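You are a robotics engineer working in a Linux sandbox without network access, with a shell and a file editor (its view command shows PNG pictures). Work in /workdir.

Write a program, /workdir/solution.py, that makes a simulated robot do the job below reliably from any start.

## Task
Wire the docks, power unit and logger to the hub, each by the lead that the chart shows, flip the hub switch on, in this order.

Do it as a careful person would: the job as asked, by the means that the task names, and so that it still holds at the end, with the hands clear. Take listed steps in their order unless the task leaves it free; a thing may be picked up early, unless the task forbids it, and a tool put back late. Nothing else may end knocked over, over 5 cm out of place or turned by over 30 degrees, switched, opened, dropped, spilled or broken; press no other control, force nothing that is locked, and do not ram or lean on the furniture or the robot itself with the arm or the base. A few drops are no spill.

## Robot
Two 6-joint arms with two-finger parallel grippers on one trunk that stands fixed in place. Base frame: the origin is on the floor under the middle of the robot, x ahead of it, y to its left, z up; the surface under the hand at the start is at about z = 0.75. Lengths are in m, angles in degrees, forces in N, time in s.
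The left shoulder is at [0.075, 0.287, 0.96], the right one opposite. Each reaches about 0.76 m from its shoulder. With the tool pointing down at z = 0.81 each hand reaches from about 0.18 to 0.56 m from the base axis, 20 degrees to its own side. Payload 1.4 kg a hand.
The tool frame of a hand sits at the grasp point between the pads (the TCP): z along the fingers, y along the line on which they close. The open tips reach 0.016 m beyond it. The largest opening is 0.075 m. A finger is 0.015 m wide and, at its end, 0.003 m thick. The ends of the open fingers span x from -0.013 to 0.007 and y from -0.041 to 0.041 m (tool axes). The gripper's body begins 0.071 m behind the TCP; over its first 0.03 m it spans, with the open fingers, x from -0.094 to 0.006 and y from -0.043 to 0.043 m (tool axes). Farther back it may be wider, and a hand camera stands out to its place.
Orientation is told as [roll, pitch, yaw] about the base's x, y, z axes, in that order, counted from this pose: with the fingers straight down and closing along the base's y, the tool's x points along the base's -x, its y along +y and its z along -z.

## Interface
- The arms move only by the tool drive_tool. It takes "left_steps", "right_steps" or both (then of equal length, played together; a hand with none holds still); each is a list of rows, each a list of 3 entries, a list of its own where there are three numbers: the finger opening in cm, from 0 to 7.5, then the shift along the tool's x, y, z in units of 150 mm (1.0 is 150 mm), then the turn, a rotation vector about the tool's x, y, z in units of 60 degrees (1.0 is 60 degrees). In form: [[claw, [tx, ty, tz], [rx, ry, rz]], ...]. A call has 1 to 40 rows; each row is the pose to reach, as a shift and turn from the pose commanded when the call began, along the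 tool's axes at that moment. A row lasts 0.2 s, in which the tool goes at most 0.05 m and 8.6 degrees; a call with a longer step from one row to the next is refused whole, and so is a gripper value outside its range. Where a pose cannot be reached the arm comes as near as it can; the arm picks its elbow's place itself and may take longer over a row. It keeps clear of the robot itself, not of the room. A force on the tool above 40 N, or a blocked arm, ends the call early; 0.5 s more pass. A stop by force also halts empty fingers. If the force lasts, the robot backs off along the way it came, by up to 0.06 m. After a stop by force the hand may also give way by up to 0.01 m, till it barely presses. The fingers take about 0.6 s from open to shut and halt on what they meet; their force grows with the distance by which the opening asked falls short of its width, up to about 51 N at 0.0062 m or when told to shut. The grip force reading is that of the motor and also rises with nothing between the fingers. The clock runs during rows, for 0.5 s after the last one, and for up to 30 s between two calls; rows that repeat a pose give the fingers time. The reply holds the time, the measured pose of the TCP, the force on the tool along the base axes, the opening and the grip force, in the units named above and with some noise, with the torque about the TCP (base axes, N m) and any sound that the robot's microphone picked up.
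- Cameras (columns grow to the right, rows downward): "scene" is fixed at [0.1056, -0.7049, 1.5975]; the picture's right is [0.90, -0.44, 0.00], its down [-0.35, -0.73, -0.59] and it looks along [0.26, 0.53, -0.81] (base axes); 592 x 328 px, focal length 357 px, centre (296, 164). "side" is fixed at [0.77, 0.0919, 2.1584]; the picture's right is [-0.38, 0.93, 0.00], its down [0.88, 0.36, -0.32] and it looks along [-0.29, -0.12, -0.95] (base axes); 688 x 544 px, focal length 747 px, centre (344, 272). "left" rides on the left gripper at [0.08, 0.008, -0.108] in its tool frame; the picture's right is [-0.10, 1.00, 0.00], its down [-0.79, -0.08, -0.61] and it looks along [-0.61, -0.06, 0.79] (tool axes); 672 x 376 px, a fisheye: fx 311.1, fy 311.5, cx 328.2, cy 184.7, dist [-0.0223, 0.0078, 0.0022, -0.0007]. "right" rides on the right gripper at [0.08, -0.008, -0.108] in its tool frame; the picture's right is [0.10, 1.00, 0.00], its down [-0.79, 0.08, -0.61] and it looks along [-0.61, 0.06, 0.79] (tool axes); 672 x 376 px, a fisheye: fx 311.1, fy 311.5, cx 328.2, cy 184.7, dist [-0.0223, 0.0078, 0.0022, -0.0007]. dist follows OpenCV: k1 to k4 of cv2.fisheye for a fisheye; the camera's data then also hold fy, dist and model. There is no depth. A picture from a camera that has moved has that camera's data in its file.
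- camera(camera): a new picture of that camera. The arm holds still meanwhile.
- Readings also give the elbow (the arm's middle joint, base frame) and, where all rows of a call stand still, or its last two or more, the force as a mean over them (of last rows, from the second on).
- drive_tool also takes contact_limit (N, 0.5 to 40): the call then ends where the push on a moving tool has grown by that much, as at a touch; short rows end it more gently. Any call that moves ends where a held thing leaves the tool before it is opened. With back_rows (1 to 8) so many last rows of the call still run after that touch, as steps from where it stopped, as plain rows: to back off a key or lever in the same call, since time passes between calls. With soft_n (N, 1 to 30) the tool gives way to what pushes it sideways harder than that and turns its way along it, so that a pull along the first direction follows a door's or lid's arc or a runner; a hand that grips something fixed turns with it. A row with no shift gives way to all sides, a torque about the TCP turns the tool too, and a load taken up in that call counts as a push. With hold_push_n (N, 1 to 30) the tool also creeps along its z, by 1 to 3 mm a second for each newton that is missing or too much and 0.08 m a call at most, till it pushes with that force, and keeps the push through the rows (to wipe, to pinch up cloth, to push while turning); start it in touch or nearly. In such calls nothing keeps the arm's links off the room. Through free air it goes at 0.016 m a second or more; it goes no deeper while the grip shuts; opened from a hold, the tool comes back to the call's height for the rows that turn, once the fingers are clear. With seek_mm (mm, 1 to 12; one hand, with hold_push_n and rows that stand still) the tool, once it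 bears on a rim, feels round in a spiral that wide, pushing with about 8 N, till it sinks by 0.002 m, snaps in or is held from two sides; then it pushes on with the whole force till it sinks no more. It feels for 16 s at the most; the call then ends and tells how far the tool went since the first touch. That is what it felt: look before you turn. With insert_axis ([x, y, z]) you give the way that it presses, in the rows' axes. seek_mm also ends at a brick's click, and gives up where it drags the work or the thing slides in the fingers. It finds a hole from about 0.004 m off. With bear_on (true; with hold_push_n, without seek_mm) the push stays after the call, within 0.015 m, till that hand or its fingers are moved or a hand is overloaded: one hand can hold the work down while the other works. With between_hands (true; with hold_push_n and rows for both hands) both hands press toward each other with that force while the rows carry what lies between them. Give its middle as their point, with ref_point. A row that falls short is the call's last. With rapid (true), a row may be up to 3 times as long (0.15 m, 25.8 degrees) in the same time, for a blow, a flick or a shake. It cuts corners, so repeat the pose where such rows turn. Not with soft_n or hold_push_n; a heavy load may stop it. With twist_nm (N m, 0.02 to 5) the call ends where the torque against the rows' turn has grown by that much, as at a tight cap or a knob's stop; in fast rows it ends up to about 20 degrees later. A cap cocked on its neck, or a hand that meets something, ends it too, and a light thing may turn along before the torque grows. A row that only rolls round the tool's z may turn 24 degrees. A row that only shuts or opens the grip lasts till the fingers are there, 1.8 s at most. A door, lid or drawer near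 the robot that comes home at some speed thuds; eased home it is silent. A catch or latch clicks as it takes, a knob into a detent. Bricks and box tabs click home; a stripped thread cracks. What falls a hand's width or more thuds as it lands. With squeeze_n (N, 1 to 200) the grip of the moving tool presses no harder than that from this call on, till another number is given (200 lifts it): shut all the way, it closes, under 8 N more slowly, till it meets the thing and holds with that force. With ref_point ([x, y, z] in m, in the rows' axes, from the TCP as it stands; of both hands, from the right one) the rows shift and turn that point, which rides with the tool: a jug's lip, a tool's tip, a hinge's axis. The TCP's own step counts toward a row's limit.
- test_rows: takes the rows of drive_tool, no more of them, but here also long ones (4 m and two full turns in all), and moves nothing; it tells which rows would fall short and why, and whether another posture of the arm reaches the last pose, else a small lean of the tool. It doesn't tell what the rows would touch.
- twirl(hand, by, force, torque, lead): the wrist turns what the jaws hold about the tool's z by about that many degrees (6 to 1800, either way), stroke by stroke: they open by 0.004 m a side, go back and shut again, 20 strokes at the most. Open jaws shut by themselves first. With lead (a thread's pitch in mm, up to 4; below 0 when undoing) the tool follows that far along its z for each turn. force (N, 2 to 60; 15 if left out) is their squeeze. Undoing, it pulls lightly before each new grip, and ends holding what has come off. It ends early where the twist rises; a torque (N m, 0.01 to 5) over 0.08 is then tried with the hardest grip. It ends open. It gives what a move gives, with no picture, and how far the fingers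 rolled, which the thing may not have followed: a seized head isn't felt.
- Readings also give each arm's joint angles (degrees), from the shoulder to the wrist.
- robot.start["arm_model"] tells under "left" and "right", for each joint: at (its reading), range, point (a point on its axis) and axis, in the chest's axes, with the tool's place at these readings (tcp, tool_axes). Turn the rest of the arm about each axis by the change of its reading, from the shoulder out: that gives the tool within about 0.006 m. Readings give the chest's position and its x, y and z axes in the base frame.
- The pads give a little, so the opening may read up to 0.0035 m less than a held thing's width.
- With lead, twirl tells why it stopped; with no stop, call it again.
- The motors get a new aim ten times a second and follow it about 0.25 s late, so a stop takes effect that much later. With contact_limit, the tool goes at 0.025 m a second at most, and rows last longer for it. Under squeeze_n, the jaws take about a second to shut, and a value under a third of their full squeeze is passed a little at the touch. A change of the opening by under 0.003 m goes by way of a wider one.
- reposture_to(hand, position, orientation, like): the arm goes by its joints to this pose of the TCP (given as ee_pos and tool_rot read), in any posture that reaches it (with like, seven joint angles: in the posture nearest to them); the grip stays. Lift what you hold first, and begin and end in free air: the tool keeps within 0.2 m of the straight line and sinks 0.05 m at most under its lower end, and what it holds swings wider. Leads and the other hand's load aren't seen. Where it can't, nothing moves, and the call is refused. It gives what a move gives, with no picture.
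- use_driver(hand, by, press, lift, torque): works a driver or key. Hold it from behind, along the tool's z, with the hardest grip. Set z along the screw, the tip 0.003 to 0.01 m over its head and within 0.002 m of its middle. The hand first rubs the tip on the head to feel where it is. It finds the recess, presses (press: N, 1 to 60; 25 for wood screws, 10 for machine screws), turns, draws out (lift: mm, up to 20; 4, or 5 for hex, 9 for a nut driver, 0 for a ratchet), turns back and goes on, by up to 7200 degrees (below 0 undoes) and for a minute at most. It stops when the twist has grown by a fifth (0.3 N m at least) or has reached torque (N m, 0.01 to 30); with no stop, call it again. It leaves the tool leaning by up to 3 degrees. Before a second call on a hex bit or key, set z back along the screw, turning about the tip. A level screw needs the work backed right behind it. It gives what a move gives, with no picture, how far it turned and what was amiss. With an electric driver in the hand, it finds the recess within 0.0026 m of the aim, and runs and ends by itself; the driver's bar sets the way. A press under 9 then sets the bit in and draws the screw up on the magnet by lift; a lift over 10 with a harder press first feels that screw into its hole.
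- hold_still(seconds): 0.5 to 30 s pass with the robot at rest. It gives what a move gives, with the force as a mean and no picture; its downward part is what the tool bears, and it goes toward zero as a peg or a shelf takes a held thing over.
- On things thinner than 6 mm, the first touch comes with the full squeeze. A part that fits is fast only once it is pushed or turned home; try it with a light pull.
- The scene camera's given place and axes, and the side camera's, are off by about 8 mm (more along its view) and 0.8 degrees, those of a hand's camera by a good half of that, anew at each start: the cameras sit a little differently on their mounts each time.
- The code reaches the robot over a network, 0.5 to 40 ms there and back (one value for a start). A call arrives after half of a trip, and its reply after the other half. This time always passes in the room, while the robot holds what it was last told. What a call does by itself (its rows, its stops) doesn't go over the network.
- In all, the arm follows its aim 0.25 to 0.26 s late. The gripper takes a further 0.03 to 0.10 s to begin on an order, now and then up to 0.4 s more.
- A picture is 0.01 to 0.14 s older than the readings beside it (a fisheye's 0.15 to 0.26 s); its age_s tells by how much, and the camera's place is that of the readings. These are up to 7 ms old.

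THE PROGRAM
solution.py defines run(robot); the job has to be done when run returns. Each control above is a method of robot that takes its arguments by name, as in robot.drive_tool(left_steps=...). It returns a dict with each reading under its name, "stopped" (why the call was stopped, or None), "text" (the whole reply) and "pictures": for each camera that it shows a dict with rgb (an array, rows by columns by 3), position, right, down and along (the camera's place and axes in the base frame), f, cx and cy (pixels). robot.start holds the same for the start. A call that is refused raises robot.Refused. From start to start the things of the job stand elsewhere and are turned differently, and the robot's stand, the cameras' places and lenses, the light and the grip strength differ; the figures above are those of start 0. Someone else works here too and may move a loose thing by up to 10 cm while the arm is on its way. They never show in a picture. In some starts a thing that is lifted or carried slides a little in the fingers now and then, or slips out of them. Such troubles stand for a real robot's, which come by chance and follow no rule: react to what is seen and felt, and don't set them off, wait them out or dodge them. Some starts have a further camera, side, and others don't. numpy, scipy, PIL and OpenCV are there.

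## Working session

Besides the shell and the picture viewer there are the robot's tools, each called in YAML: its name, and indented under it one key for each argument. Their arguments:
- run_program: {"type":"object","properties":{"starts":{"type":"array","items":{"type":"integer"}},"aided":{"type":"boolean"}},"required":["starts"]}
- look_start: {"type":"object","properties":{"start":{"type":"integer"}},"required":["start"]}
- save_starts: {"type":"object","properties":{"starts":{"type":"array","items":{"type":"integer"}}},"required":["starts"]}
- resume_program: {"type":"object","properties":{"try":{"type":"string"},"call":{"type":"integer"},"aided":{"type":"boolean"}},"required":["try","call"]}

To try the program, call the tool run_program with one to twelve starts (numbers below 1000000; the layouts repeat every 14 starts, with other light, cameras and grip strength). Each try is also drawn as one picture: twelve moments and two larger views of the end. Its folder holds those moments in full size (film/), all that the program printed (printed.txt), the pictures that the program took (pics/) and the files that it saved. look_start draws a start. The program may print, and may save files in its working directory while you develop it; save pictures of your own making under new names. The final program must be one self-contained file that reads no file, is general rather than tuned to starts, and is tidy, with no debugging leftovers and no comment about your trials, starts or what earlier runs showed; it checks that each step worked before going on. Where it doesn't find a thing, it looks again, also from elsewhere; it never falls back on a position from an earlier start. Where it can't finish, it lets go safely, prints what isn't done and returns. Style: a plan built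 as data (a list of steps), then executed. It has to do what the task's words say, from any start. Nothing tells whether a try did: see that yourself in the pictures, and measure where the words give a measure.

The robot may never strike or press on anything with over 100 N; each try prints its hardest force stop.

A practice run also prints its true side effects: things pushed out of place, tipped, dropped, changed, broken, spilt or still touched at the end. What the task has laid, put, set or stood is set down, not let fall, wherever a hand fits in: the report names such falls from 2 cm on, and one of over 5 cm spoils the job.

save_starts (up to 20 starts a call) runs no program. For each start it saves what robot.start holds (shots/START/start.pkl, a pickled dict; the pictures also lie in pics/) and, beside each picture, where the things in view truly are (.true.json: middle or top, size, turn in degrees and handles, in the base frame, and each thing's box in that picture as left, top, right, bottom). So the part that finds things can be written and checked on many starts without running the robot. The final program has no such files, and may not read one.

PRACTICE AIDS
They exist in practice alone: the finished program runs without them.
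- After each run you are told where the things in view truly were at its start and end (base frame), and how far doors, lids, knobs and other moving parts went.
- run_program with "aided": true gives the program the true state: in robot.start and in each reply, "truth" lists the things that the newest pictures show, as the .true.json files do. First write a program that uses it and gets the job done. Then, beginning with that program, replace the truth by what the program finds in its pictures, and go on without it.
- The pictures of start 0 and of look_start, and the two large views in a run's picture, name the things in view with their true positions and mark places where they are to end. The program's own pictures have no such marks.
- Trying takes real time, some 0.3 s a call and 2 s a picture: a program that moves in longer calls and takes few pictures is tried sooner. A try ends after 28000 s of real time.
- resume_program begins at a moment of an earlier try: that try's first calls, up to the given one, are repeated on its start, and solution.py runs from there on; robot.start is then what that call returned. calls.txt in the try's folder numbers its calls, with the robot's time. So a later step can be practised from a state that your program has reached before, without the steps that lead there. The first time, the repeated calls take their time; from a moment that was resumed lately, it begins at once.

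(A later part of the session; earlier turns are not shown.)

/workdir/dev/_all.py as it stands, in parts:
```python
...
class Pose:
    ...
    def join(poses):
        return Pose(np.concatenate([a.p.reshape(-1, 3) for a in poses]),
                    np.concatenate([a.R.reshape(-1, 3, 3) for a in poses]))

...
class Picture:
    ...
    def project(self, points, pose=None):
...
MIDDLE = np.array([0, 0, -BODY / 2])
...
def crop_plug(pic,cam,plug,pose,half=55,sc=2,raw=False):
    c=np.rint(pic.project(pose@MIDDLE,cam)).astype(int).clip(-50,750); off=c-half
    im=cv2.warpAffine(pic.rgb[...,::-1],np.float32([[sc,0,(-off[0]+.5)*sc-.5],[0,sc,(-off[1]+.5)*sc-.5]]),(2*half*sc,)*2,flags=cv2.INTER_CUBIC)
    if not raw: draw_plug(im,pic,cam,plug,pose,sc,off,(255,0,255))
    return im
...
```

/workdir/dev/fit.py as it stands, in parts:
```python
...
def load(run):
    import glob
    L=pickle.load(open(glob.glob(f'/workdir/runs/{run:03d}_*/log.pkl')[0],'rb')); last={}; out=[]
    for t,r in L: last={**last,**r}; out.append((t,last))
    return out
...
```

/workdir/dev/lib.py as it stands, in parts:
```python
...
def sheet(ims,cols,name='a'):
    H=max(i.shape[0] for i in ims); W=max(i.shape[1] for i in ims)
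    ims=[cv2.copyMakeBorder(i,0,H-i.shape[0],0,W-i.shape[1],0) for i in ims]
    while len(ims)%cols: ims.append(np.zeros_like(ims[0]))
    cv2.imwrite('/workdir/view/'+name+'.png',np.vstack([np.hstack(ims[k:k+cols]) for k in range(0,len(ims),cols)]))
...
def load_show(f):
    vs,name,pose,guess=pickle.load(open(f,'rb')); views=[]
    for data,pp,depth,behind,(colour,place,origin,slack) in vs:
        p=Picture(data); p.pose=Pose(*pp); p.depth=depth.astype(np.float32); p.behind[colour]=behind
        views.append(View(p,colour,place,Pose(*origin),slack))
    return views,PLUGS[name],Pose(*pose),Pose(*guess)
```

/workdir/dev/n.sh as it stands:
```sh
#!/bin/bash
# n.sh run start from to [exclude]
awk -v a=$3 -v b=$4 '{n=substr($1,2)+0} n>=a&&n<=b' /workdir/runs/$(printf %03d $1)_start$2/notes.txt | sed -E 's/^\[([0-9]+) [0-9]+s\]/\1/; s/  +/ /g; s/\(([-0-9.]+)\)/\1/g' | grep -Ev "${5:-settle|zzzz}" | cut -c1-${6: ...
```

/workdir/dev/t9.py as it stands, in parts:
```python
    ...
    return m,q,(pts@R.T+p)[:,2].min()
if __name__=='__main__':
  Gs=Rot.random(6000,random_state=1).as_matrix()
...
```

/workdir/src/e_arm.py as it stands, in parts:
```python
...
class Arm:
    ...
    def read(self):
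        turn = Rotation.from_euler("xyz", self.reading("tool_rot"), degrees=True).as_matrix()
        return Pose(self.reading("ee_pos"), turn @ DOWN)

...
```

View /workdir/view/a.png

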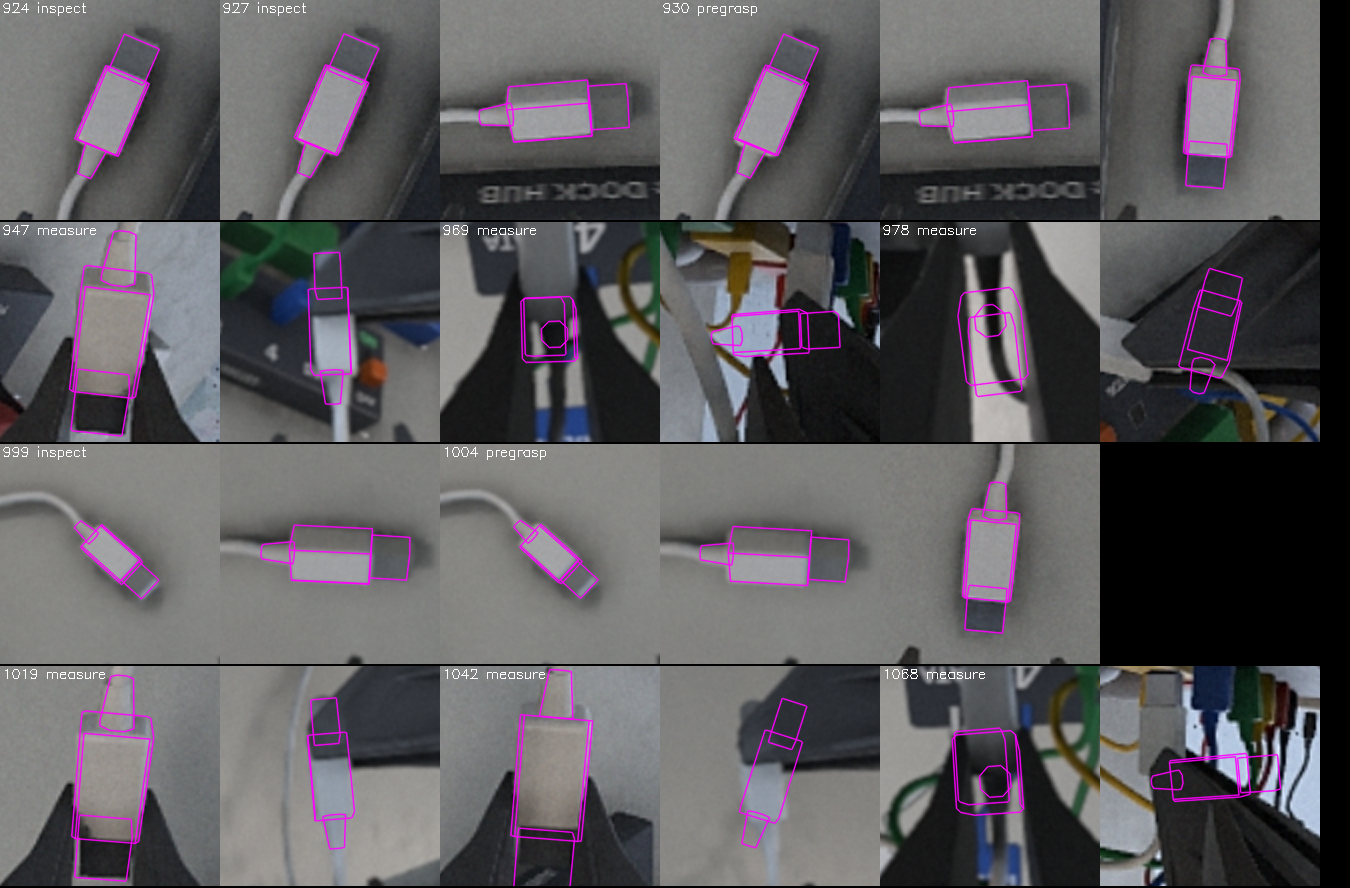

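```bash
cd /workdir/dev && cat > z1.py <<'E'
exec(open('lib.py').read())
import os
def dataset(colour,run=28,kind='measure'):
    out=[]
    for f in sorted(glob.glob(f'/workdir/runs/{run:03d}_start*/show/*_{kind}.pkl')):
        vs=pickle.load(open(f,'rb'))[0]
        if vs[0][4][0]==colour: out.append(f)
    return out
def tag(f): return f.split('_start')[1].split('/')[0]+':'+os.path.basename(f)[:4].lstrip('0')
if __name__=='__main__':
    fs=dataset(sys.argv[1]); print(len(fs),[tag(f) for f in fs])
    ims=[]
    for f in fs[int(sys.argv[2]):int(sys.argv[3])]:
        views,plug,pose,guess=load_show(f)
        im=np.hstack([crop_plug(v.picture,v.camera,plug,guess,half=55,sc=2,raw=True) for v in views])
        for k,v in enumerate(views):
            c=np.rint(v.picture.project(guess@MIDDLE,v.camera)).astype(int).clip(-50,750)-55
            for p in v.picture.project(guess@plug.corners[::3],v.camera):
                p=(p-c+.5)*2-.5
                if 0<=p[0]<220: cv2.circle(im,(int(p[0])+220*k,int(p[1])),1,(255,0,255),-1)
        cv2.putText(im,tag(f),(2,12),0,0.45,(0,255,255),1); ims.append(im)
    sheet(ims,4)
E
python3 z1.py white 0 24
```

```text
54 ['0:947', '0:969', '0:978', '0:1019', '0:1042', '0:1068', '0:1111', '0:1134', '0:1155', '0:1197', '0:1223', '0:1232', '1:2156', '1:2182', '1:2230', '1:2254', '1:2300', '1:2326', '1:2383', '1:2409', '2:2116', '2:2142', '2:2235', '2:2246', '2:2294', '2:2305', '2:2330', '2:2353', '2:2397', '4:1505', '4:1529', '4:1575', '4:1584', '4:1593', '4:1619', '4:1659', '4:1706', '6:1640', '6:1661', '6:1685', '6:1758', '6:1767', '6:1813', '6:1822', '6:1843', '6:1853', '6:1897', '6:1921', '7:1802', '7:1813', '7:1836', '7:1877', '7:1924', '7:1973']
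```

View /workdir/view/a.png

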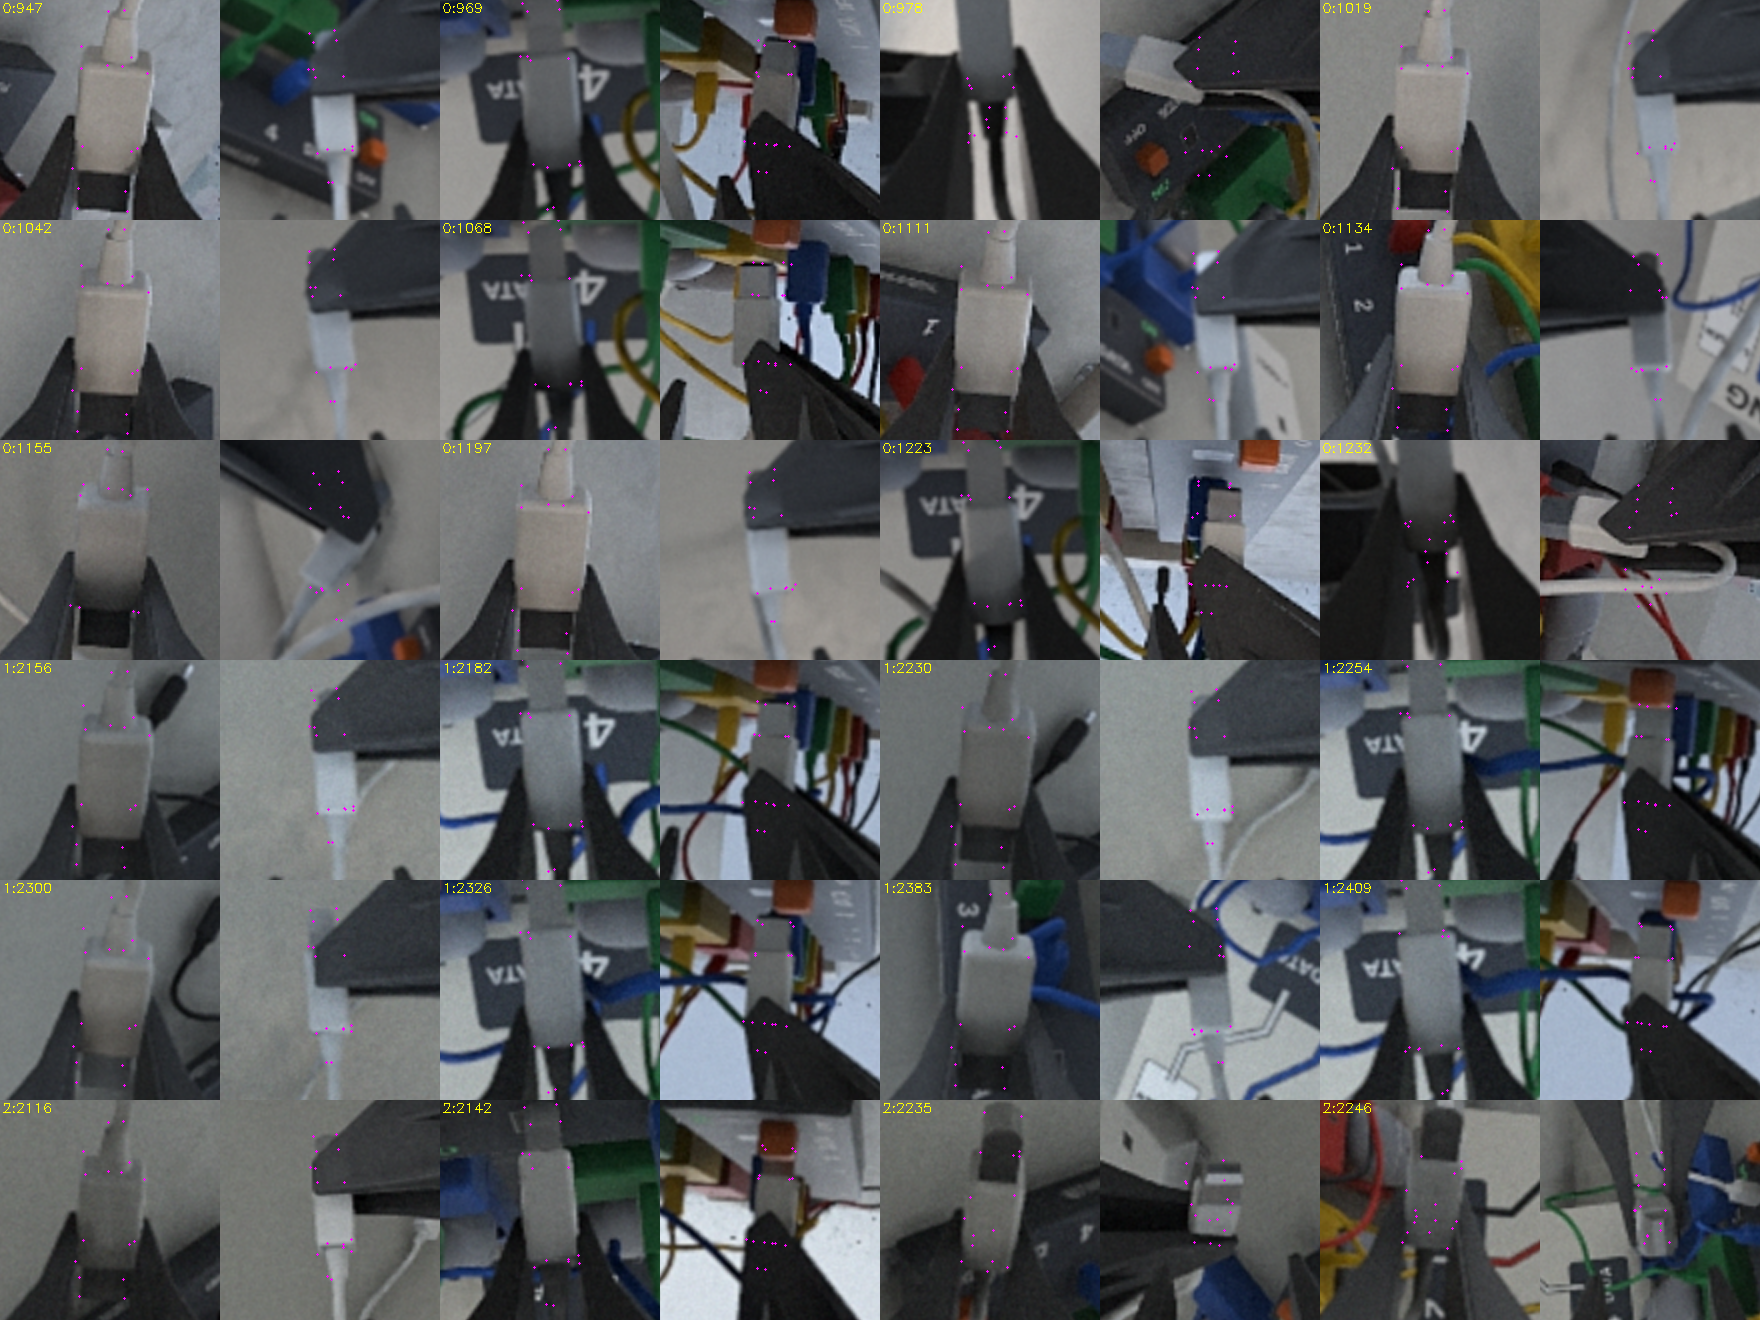

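```bash
cd /workdir/dev && cat > z2.py <<'E'
exec(open('z1.py').read().split("if __name__")[0])
fs=dataset(sys.argv[1]); print(len(fs))
ims=[]
for f in fs[int(sys.argv[2]):int(sys.argv[3])]:
    im=cv2.imread(f[:-3]+'png'); im=np.clip(255*(im/255.)**0.7,0,255).astype(np.uint8)
    cv2.putText(im,tag(f),(2,212),0,0.45,(0,255,255),1); ims.append(im)
sheet(ims,4)
E
python3 z2.py black 0 24
```

```text
44
```

View /workdir/view/a.png

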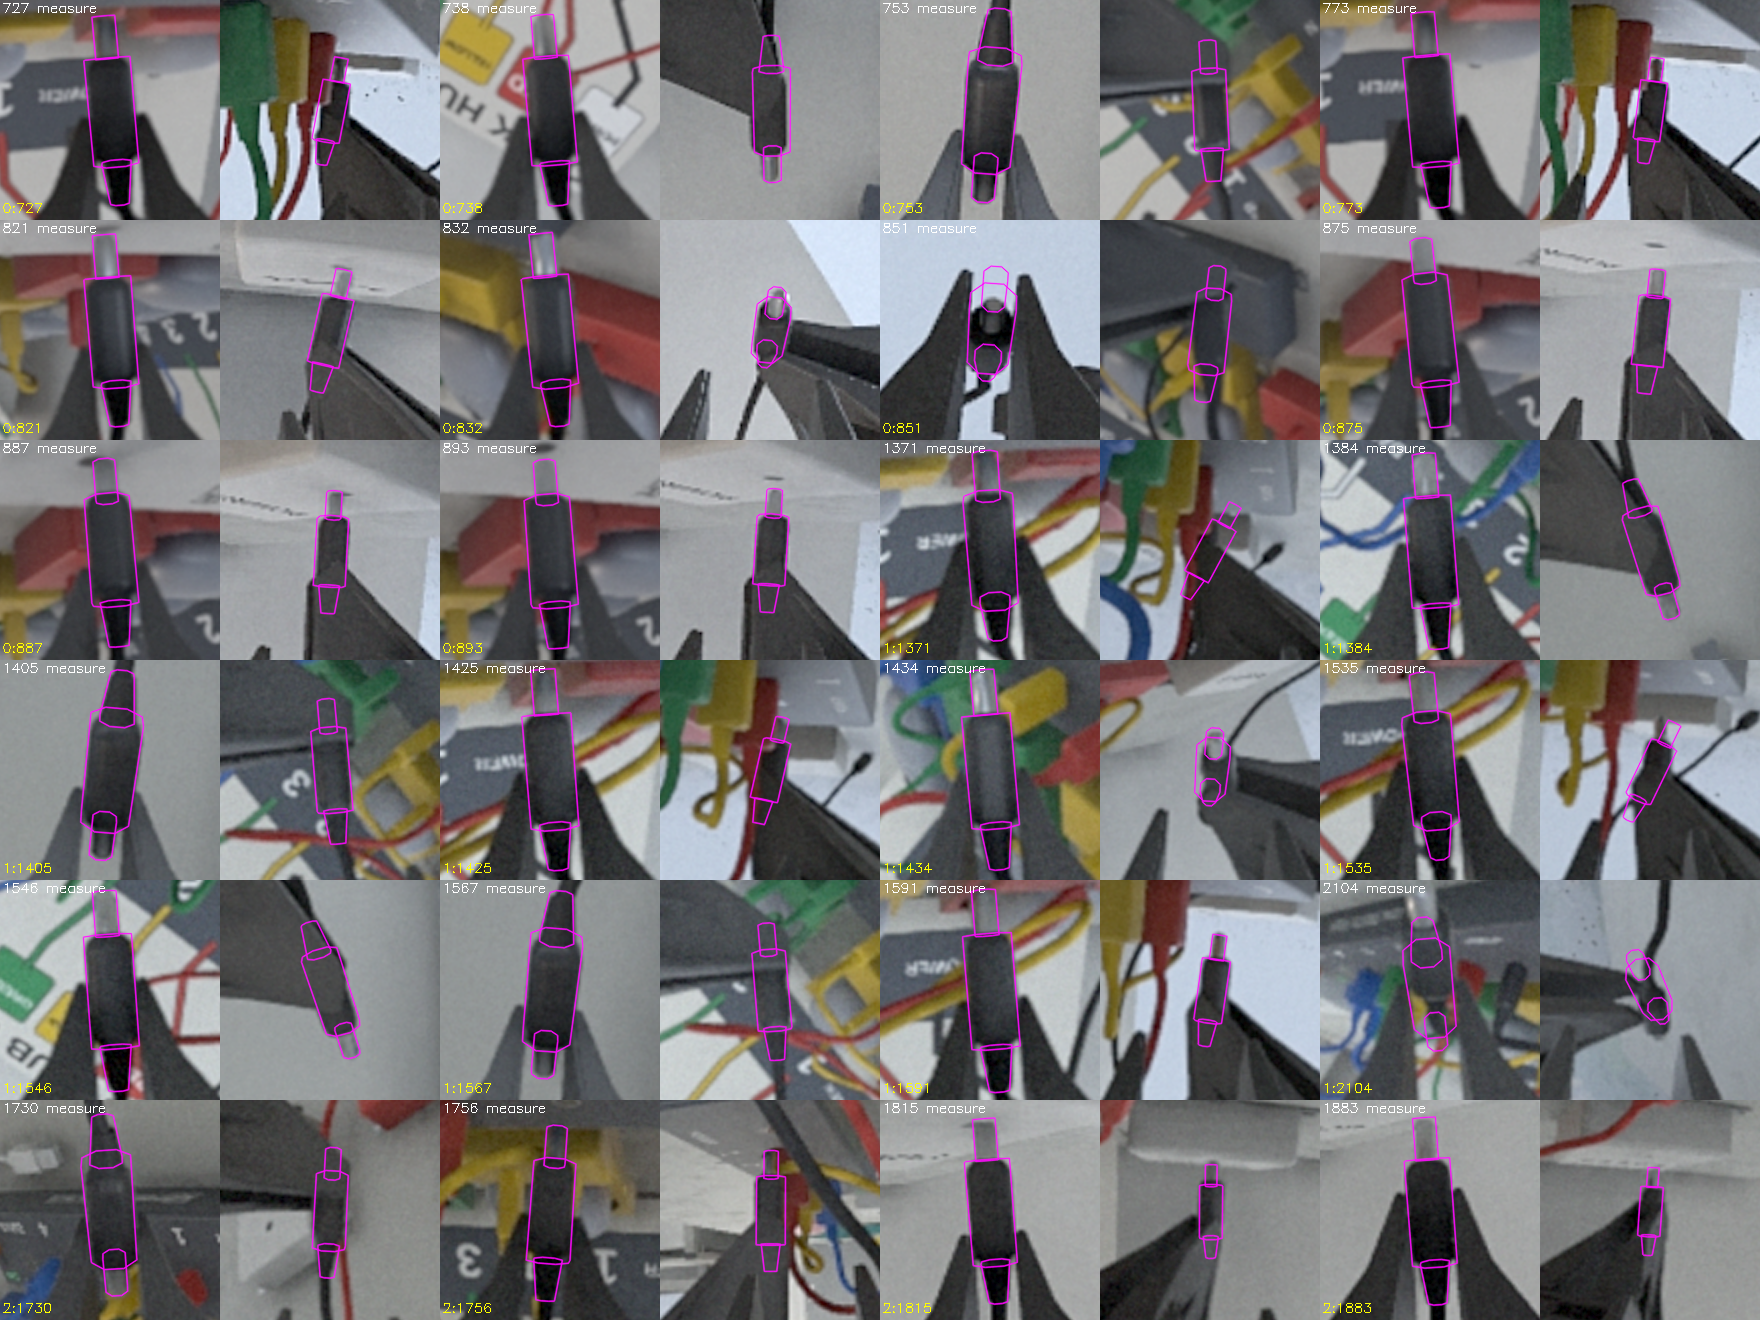

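```bash
cd /workdir/dev && cat > z3.py <<'E'
import glob,re,sys
import numpy as np
rows=[]
for d in sorted(glob.glob(f'/workdir/runs/{int(sys.argv[1]):03d}_start*')):
    last=None;plan=None
    for l in open(d+'/notes.txt'):
        m=re.match(r'\[(\d+) (\d+)s\] (.*)',l)
        if not m: continue
        n,t,x=m.groups(); x=re.sub(r'\(([-0-9.]+)\)',r'\1',x)
        if x.startswith('====='): col=' '.join(x.split()[3:5]); last=None
        elif x.startswith('pregrasp'): g=re.search(r'grip slant (\S+) \[(.*?)\]',x); pre=(float(g[1]),[float(v) for v in g[2].split()])
        elif x.startswith('plan'): plan=x
        elif x.startswith('gap'): last=('G',pre[0],pre[1][2],float(x.split()[1]))
        elif x.startswith('handover'):
            c=[float(v) for v in re.search(r'\[(.*?)\]',x)[1].split()]; st=-31+2*int(np.argmin(c)); sl=re.search(r"\), \((-?\d+), (\d)",plan)
        elif x.startswith('taken'): last=('H',float(sl[1]),st,float(x.split()[1]))
        elif x.startswith('measure') and last:
            g=re.search(r'measure (\S+) (\S+) \[(.*?)\] \[(.*?)\] slant (\S+)',x)
            if 'white' not in col: rows.append((last[0],col.split()[1],last[1],last[2],last[3],float(g[2]),[float(v) for v in g[3].split()],float(g[4].split()[1]),float(g[5]),d[-1]+':'+n))
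            last=None
import collections
grp=collections.defaultdict(list)
for r in rows: grp[r[0],r[1],round(r[2]/6)*6].append(r)
for k in sorted(grp):
    print(k,' '.join(f"{r[3]:.0f}/{r[4]:.0f}:{r[7]:+.0f}"+(f"({r[9]})" if abs(r[7])>12 else '') for r in sorted(grp[k],key=lambda r:r[3])))
E
python3 z3.py 28
```

```text
('G', 'USB-A', 60) -20/15:+3 -20/15:-0 -19/15:-0 -19/15:+6 -17/15:+3 -17/15:-5 -17/15:+4 -17/15:+1 -17/15:-1 -17/15:-4 -16/15:+6 -16/15:+0 -15/14:-2 -15/15:+2
('G', 'USB-A', 90) -23/15:-0 -1/15:+0 -1/15:-2 -1/15:-2 -1/15:-1 -1/15:+0 -1/15:+1 -1/15:+1 3/15:-9
('G', 'USB-A', 120) -1/15:-0
('G', 'USB-C', 72) -3/12:-12(1:329)
('G', 'USB-C', 90) -27/7:+2 -25/7:-1 -24/12:-0 -23/12:-1 -23/7:+1 -23/7:-0 -23/12:-4 -23/7:-4 -5/7:+4 -4/12:+0 -3/12:-12 -3/12:+2 -1/12:+3 -1/7:+7 0/7:+4 2/7:+3 3/7:+1 3/7:+2
('G', 'USB-C', 96) -23/7:+11
('G', 'USB-C', 108) -27/12:+1 -25/12:-0 -1/12:-2 1/12:-0 3/7:-8
('G', 'USB-C', 120) -5/12:-2 -5/12:+3 -5/12:-2 -3/12:-0 -3/13:-4 1/7:-6
('G', 'barrel', 54) -29/10:-20(1:2104)
('G', 'barrel', 60) -20/10:+5 -19/10:+7 -19/10:+23(1:1535) -19/10:+7 -18/10:+8 -17/10:+7 -17/10:+5 -17/10:+9 -17/10:+8 -17/10:+23(1:1371) -17/10:-4 -15/10:-11
('G', 'barrel', 66) -18/10:+0
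('G', 'barrel', 90) -3/10:-2 -1/10:+4
('H', 'USB-A', -114) 1/8:-0
('H', 'USB-A', -90) 3/8:+1
('H', 'USB-A', -72) -1/15:-1
('H', 'USB-A', -54) 3/15:+2
('H', 'USB-A', 36) -27/8:-1 -25/15:+2 -23/8:+1 -17/15:-9
('H', 'USB-A', 48) -27/15:-2 -25/8:+4 -23/8:+5 -23/8:+6 -23/8:-1 -23/8:+5 -21/8:+5
('H', 'USB-A', 60) -27/15:+2 -23/15:-1 -23/8:-3
('H', 'USB-A', 120) 3/8:-2
('H', 'USB-C', -90) 1/12:+0 3/12:+0
('H', 'USB-C', 36) -27/7:-4 -27/7:+0 -27/7:-3 -25/7:+2 -25/7:-39(4:962) -25/12:+0 -25/7:+22(6:876) -25/7:-1 -25/7:+0 -23/7:+5 -23/7:-27(0:632) -23/7:-12(1:1021) -23/7:+39(2:1023) -23/7:+54(2:1533) -23/7:-33(4:1008) -21/7:+2 -21/7:-6 -21/7:+19(1:1289) -21/7:-4 -19/7:+13(2:202)
('H', 'USB-C', 48) -25/7:+2 -25/7:-8 -25/7:+3 -23/7:+6 -23/7:+5 -23/7:+6 -19/7:+3 -19/12:-8
('H', 'USB-C', 60) -29/7:+1
('H', 'USB-C', 120) 3/12:-3 3/12:+1 3/12:-2 3/12:+0 3/7:-4 3/12:-6 3/7:-1 3/12:+0 3/12:-4 3/7:-1 3/12:+0
('H', 'barrel', -90) 3/10:+2 3/10:+1 3/10:+0 3/10:+0
('H', 'barrel', 48) -27/10:+0 -25/10:+0 -23/10:-2
('H', 'barrel', 60) -23/10:+3 -23/10:+7 -23/10:+2
('H', 'barrel', 120) 3/10:-10
```

```bash
cd /workdir/dev && cat > pk.py <<'E'
import sys,glob,cv2,numpy as np,os
# pk.py run start:n start:n ... : show images by call number
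ims=[]
for a in sys.argv[2:]:
    s,n=a.split(':')
    for f in sorted(glob.glob(f'/workdir/runs/{int(sys.argv[1]):03d}_start{s}/show/{int(n):04d}_*.png')):
        im=cv2.imread(f); im=np.clip(255*(im/255.)**0.75,0,255).astype(np.uint8); cv2.putText(im,a,(2,212),0,0.45,(0,255,255),1); ims.append(im)
W=1760; rows=[[]]
for im in ims:
    if sum(i.shape[1] for i in rows[-1])+im.shape[1]>W: rows.append([])
    rows[-1].append(im)
cv2.imwrite('/workdir/view/a.png',np.vstack([cv2.copyMakeBorder(np.hstack(r),0,2,0,W-sum(i.shape[1] for i in r),0) for r in rows]))
E
python3 pk.py 28 4:962 6:876 0:632 2:1023 2:1533 4:1008 1:1289 2:202; cd ..; dev/n.sh 28 2 995 1060 'settle|travel'; dev/n.sh 28 0 600 690 'settle|travel'
```

```text
997 measure right 12.0 [-2.1 -0.2 0.8] [0.6 0.3 0.5] slant 123.0 [86, 86, 86] [[-0.52, 0.68], [0.78, 0.57]] [(0, 0.0), (60, 0.86)] [0. 0. 0.] [0.4 0. 0.1]
997 handover [inf 6.3 4.4 3.7 3.4 3.8 3.9 5. inf inf inf inf inf inf inf inf inf inf] 3
1009 taken 6.9 [ 0.2 0.9 -0.4]mm [0.1 0.2 0.3]deg
1012 plan left 0 2.4 start 1.1 seat 1.3 0
1018 watch -1.3
1023 measure left 6.9 [0.4 0.1 3.1] [ 0.7 39.2 0.5] slant 74.0 [41, 53, 51] [[-0.32, 0.58], [0.6, 0.66]] [(47, 0.56), (61, 0.69)] [ 0.2 -0.5 -0.1] [0.2 0. 0.2]
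1023 TROUBLE the red plug has turned in the fingers
1026 plan left 2 15.4 start 2.3 seat 1.5 31 ('left', (0, 0, -13.0), (123, 1, 3.0), 2.1, 1.5, 1.2) ('right', (123, 1, 3.0), (35, 2, -25.0), 0.1, 1.5, 1.2)
1034 measure left 6.9 [ 1.2 0. -2.4] [ 0.3 -41.3 -0.6] slant 33.0 [145, 169, 169] [[0.87, 0.6], [0.06, 0.68]] [(88, 0.81), (48, 0.62)] [-0.1 0.1 0.2] [ 0.1 0.8 -0.1]
1034 handover [ inf inf inf inf inf inf inf inf inf inf inf inf inf inf 11.4 9.9 9.4 9.1] 17
1036 robot: stopped in row 7 (right hand): the force on the tool passed its limit at 40 N (the readings are from after the stop); the commanded pose is now the measured one
1036 TROUBLE stopped in row 7 (right hand): the force on the tool passed its limit at 40 N (the readings are from after the stop); the commanded pose is now the measured one
1041 plan left 0 2.8 start 1.3 seat 1.4 0
1045 watch -1.4
1050 measure left 6.9 [ 3.6 -0.1 -0.1] [-0.6 15.7 0.1] slant 49.0 [28, 30, 29] [[-0.34, 0.58], [0.49, 0.0]] [(54, 0.67), (34, 0.63)] [ 0.5 -0. -0.1] [0.2 0.1 0.3]
1054 measure left 6.9 [-3.8 -0.1 3.2] [-0.2 14.8 1.1] slant 63.0 [31, 37, 37] [[-0.36, 0.71], [0.41, 0.0]] [(33, 0.47), (36, 0.68)] [0. 0. 0.] [0.2 0.1 0.2]
1058 measure left 6.9 [-0.8 -0. 1.9] [ 0.1 0.2 -0.1] slant 64.0 [42, 43, 43] [[-0.4, 0.74], [0.27, 0.29]] [(14, 0.47), (35, 0.66)] [0. 0. 0.] [0.1 0. 0.2]
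605 taken 12.0 [-0.7 0.4 -0.9]mm [ 0. -0.1 -0.1]deg
608 plan left 1 7.6 start 1.2 seat 1.7 1 ('left', (0, 0, -13.0), (35, 0, -25.0), 0.1, 1.3, 1.2)
614 measure left 12.0 [-3. 0.3 -0.3] [-0.3 -2.8 0.6] slant 120.0 [119, 122, 122] [[-0.03, 0.61], [0.85, 0.6]] [(0, 0.0), (76, 0.84)] [0. 0. 0.] [-0.3 -0.5 0.6]
614 handover [inf 6.8 5. 4.3 4.2 4.4 4.7 6. inf inf inf inf inf inf inf inf inf inf] 3
620 taken 6.9 [ 0. -0.4 0.1]mm [-0.1 -0.1 -0. ]deg
623 plan right 0 2.6 start 1.1 seat 1.5 0
627 watch -1.4
632 measure right 6.9 [ 4.4 -0.1 -1.4] [ 0.1 -27. 1.2] slant 8.0 [47, 49, 49] [[-0.3, 0.6], [0.5, 0.55]] [(48, 0.62), (53, 0.65)] [ 0.6 0. -0.1] [-0.6 -0.3 0.3]
632 TROUBLE the blue plug has turned in the fingers
635 plan right 2 16.2 start 4.0 seat 1.7 20 ('right', (0, 0, -13.0), (-90, 3, 1.0), 0.1, 2.1, 1.1) ('left', (-90, 3, 1.0), (35, 0, -25.0), 0.0, 2.0, 1.2)
641 measure right 6.9 [-3.8 0.3 2.4] [ 1. 24.8 -2. ] slant 33.0 [85, 96, 95] [[-0.33, 0.58], [0.67, 0.63]] [(85, 0.83), (44, 0.73)] [ 0.2 -0.1 0.6] [-0.4 -0.2 -0.1]
641 handover [ inf inf inf inf inf inf inf inf inf inf inf inf inf 12.9 11.1 10.7 10.2 10.5] 16
653 TROUBLE the fingers are 0.0 mm apart, which is no side of the plug
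658 plan right 0 2.9 start 1.3 seat 1.5 0
662 watch -1.2
667 measure right 6.9 [ 1.3 -0.3 1.3] [-1.4 5.4 2.8] slant 38.0 [64, 67, 64] [[-0.34, 0.63], [0.62, 0.65]] [(52, 0.67), (27, 0.54)] [ 0.1 -0.1 -0.2] [0.3 0.2 0.6]
671 measure right 6.9 [-1.1 0.1 -2.1] [ 0.9 -11.9 -1. ] slant 26.0 [67, 68, 69] [[-0.21, 0.63], [0.57, 0.67]] [(47, 0.6), (28, 0.56)] [ 0.5 -0.2 0.1] [0.1 0.2 0.5]
675 measure right 6.9 [-0.2 0. 0.3] [0.1 3.4 0.3] slant 30.0 [63, 63, 63] [[-0.18, 0.59], [0.56, 0.68]] [(62, 0.77), (26, 0.52)] [-0.8 0. -0.5] [0.1 0.2 0.5]
679 press [-0.3 0.4 -3.4] False [0.2, -0.7, 7.2]
681 home 10 [-1.3 -0.9 -5.1] False [-0.7, -0.7, 9.5]
683 robot: heard: snap
683 home 14 [-3.4 0.3 -8.9] True [-3.2, 0.3, 14.2]
```

View /workdir/view/a.png

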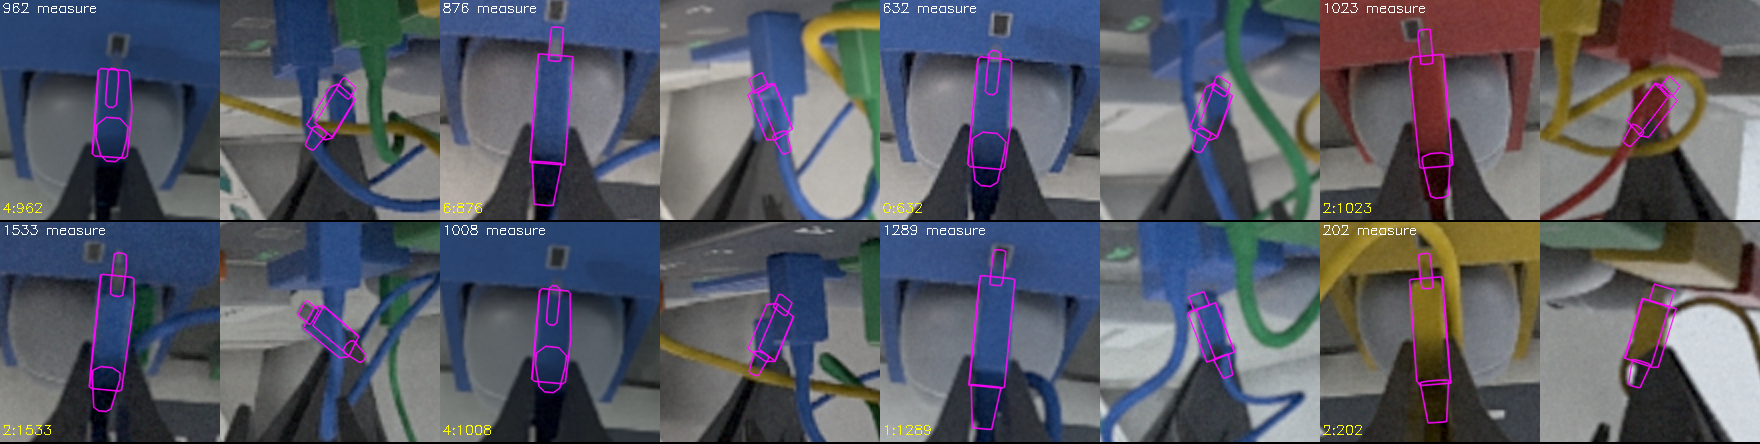

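```bash
cd /workdir; dev/n.sh 28 1 335 400 'travel' 210; dev/n.sh 28 1 477 510 'travel' 210; dev/n.sh 28 2 185 240 'travel' 210; cd dev; python3 pk.py 28 $(grep -h measure ../runs/028_start1/notes.txt | awk '{n=substr($1,2)+0} n>=345&&n<=400||n>477&&n<505{print "1:" n}') $(grep -h measure ../runs/028_start2/notes.txt | awk '{n=substr($1,2)+0} n>=195&&n<=250{print "2:" n}')
```

```text
335 left settle [-0.7 1.1 -0.5] [ 0.7 -0.4 -0.5] [ 0.04 -0.02 -0.06 -0.14 0.03 0.07]
337 taken 6.9 [ 0.5 -0.4 -0.3]mm [-0.1 -0. 0.1]deg
340 plan left 0 6.4 start 1.8 seat 4.6 0
344 left settle [-0.7 1.1 -4.5] [-0. -0.3 0.04 -0.08 -0.06 0.02]
344 watch -2.4
349 measure left 6.9 [ 0.7 0.2 -0.6] [-0.3 1.4 -0.4] slant 59.0 [75, 75, 72] [[-0.41, 0.54], [0.27, 0.75]] [(28, 0.42), (39, 0.7)] [0. 0. 0.] [-0.6 0.1 -0.6]
357 left settle [0.1 0.6 1.4] [-0.4 -0.1 -1.7] [0.8 0.4 0.2] [-0. -0.3 1.4] [ 0.05 -0.25 0.27 -0.32 -0.03 -0.02]
359 press [-1.1 -1.1 -5.2] False [1.8, -1.7, 6.7]
361 home 10 [ -2.1 -1.1 -10. ] False [0.6, -1.8, 8.9]
363 robot: stopped in row 2 (left hand): the arm was blocked; the commanded pose is now the measured one
363 home 14 [-0.3 0.2 -3.8] False [-1.4, 1.5, 0.5]
365 measure left 6.9 [-0.4 -0.2 0.1] [-0.7 -0.5 1.9] slant 59.0 [61, 61, 61] [[-0.41, 0.58], [0.34, 0.74]] [(18, 0.45), (33, 0.72)] [0. 0. 0.] [-0.5 0.3 -0.6]
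369 left settle [ -1.9 -1.7 -11. ] [ 0.22 -0.88 0.31 -0.2 1.14 -0.3 ]
371 measure left 6.9 [-0.4 -0.2 0.7] [-0.6 2.1 1.7] slant 61.0 [66, 65, 65] [[-0.4, 0.6], [0.31, 0.76]] [(23, 0.46), (37, 0.79)] [0. 0. 0.] [-0.5 0.3 -0.5]
379 left settle [-2.1 -0.5 -6.2] [-2.3 -0.2 -4.8] [-0.7 1.1 3.5] [0.7 1. 2.5] [ 0.17 -0.98 0.39 -1.07 1.53 -0.43]
381 press [-1.7 -0.2 -6.1] False [-1.2, 0.7, 6.0]
383 home 10 [-2.7 -0.5 -9.7] False [0.2, -0.5, 10.2]
385 robot: stopped in row 2 (left hand): the arm was blocked; the commanded pose is now the measured one
385 home 14 [-0.3 0.8 -3.8] False [-1.2, 1.8, 0.2]
387 measure left 6.9 [-0.3 -0. -0.3] [-0. -2.4 -0.1] slant 59.0 [67, 66, 66] [[-0.54, 0.59], [0.35, 0.75]] [(7, 0.47), (35, 0.74)] [0. 0. 0.] [-0.5 0.3 -0.6]
391 left settle [-1.6 -0.8 -6.8] [ 0.21 -1.55 0.88 -1.54 1.99 -0.71]
393 measure left 6.9 [-0.5 -0. 0.3] [ 0. -2.4 -0.2] slant 59.0 [74, 75, 74] [[-0.46, 0.63], [0.24, 0.71]] [(24, 0.52), (37, 0.73)] [0. 0. 0.] [-0.6 0.2 -0.6]
399 left settle [ 0.7 -0.3 5.3] [0.9 0.3 2.7] [ 0.1 0.5 -0.4] [ 0.11 -0.93 0.41 -0.91 1.48 -0.14]
477 left settle [ 1.2 -2.5 1.7] [ 0.08 -1. 0.77 -1.77 1.31 -0.31]
477 TROUBLE the green plug did not go into the socket green dock
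480 plan left 0 14.7 start 4.0 seat 10.7 0
484 left settle [-2.6 -2.3 -7.4] [ 0. -0.53 0.6 -0.88 0.98 -0.13]
484 watch -2.8
489 measure left 6.9 [-5. -0.4 -1.2] [-0.1 -2.8 1.6] slant 60.0 [54, 60, 57] [[-0.52, 0.64], [0.2, 0.59]] [(27, 0.49), (29, 0.59)] [0. 0. 0.] [ 0.1 -0. 0.2]
497 left settle [-1.3 -0.3 -3. ] [ 0.5 0.2 -2.3] [-0.6 0.8 -2.6] [-1.2 0.3 -0.4] [ 0.06 -0.92 0.59 -1.08 1.54 -0.15]
499 press [-2.3 -1.7 -5.8] False [1.9, -3.1, 5.6]
501 robot: heard: snap
501 home 10 [ -3. -1.3 -13. ] True [0.8, -2.2, 8.2]
510 ===== 5 plug_in red USB-A 1
186 left settle [ 0.8 1.8 -0.4] [-0.2 -0.2 -0.6] [ 0.16 0.09 -0.05 -0.19 -0.07 -0.13]
188 left settle [ 0.6 0.2 -0.7] [ 0.16 0.09 -0.05 -0.19 -0.07 -0.13]
190 taken 6.9 [ 1. 0.2 -1.2]mm [ 0.3 -0.1 0.3]deg
193 plan left 0 2.0 start 0.8 seat 1.1 0
197 left settle [1.2 0.2 0.8] [ 0.05 -0.18 0.47 -0.31 -0.01 0.06]
197 watch -2.7
202 measure left 6.9 [ 0.8 0.2 10. ] [ 0.3 12.8 0.2] slant 48.0 [59, 74, 73] [[-0.24, 0.65], [0.34, 0.69]] [(59, 0.6), (30, 0.57)] [-0.1 -0.5 0.3] [ 1.3 -0. 0.4]
204 left settle [-1.3 -0.1 -1. ] [-0. -0.08 0.1 -0.01 0. 0.1 ]
206 measure left 6.9 [-0.9 0. 0.5] [ 0.4 5.4 -0.1] slant 53.0 [72, 73, 72] [[-0.57, 0.68], [0.29, 0.71]] [(61, 0.71), (28, 0.54)] [-0.5 0.1 0. ] [ 0.7 -0. 0.2]
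208 left settle [-0.6 1.4 -1.7] [ 0.08 -0.08 -0.13 0.14 0.08 0.09]
210 measure left 6.9 [ 1.1 0.4 -0.9] [ 0.7 1.6 -1.2] slant 55.0 [76, 76, 76] [[-0.62, 0.66], [0.35, 0.73]] [(51, 0.63), (26, 0.5)] [-0.1 -0.2 -0.1] [0. 0. 0.]
218 left settle [-0.6 -0.7 -0.2] [ 1.2 -0.8 1.4] [-1.3 0.1 -2.3] [0.7 0.3 1.3] [-0. -0.15 0.06 -0.02 -0. -0.05]
220 press [-2.8 -0.1 -5.1] False [-0.8, 0.6, 8.4]
222 home 10 [-3.7 -0.2 -6.6] False [-1.6, 0.4, 10.5]
224 robot: stopped in row 2 (left hand): the arm was blocked; the commanded pose is now the measured one
224 home 14 [ 2.8 -2.6 1.8] False [-0.6, -0.8, 0.0]
226 measure left 6.9 [-2.8 0.2 1.4] [ 0. -8.1 -1. ] slant 47.0 [45, 50, 49] [[-0.93, 0.58], [0.26, 0.65]] [(38, 0.67), (28, 0.54)] [-0.3 0.9 -0.8] [ 0.3 -0.2 0. ]
230 left settle [-7. 0. -8.9] [-0.01 -0.38 -0.09 -0.86 0.92 -0.01]
232 measure left 6.9 [ 1. -0.6 1.2] [-0.2 -0.1 1. ] slant 55.0 [70, 70, 71] [[-0.42, 0.61], [0.39, 0.73]] [(48, 0.66), (28, 0.54)] [ 0. -0.3 0.4] [ 0.2 -0.1 0.1]
238 left settle [-3.6 3.4 -4.1] [-0.8 1.7 -1.6] [-0.3 0.3 0.5] [ 0.15 -0.48 -0.03 -2.08 1.13 0.12]
240 press [-3.1 -0. -7. ] False [-2.4, 2.2, 6.3]
```

View /workdir/view/a.png

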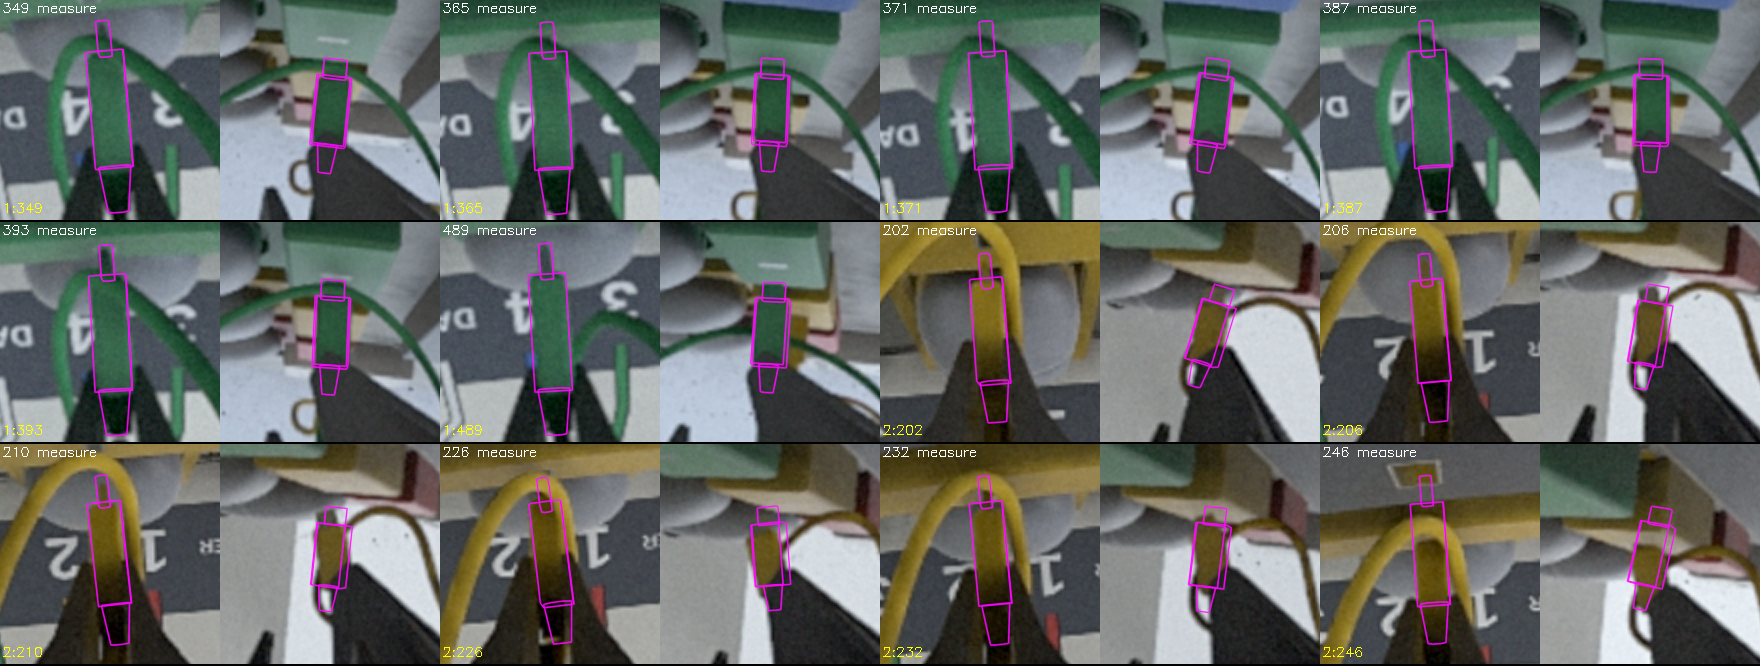

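```bash
cd /workdir/dev; cat > full.py <<'E'
import sys,glob,cv2,numpy as np,os,pickle
# full.py run start:n[:view] ... : whole pictures of shows
ims=[]
for a in sys.argv[2:]:
    s,n,*k=a.split(':')
    f=sorted(glob.glob(f'/workdir/runs/{int(sys.argv[1]):03d}_start{s}/show/{int(n):04d}_*.pkl'))[0]
    vs=pickle.load(open(f,'rb'))[0]
    for v in ([vs[int(k[0])]] if k else vs):
        im=np.ascontiguousarray(v[0]['rgb'][::-1,::-1,::-1]); im=np.clip(255*(im/255.)**0.75,0,255).astype(np.uint8); cv2.putText(im,a,(2,14),0,0.5,(0,255,255),1); ims.append(im)
while len(ims)%2: ims.append(0*ims[0])
cv2.imwrite('/workdir/view/a.png',np.vstack([np.hstack(ims[k:k+2]) for k in range(0,len(ims),2)]))
E
python3 full.py 28 1:349:1 1:489:1 2:210:1 0:675:1 2:1023:1 4:962:1
```

```text
(no output)
```

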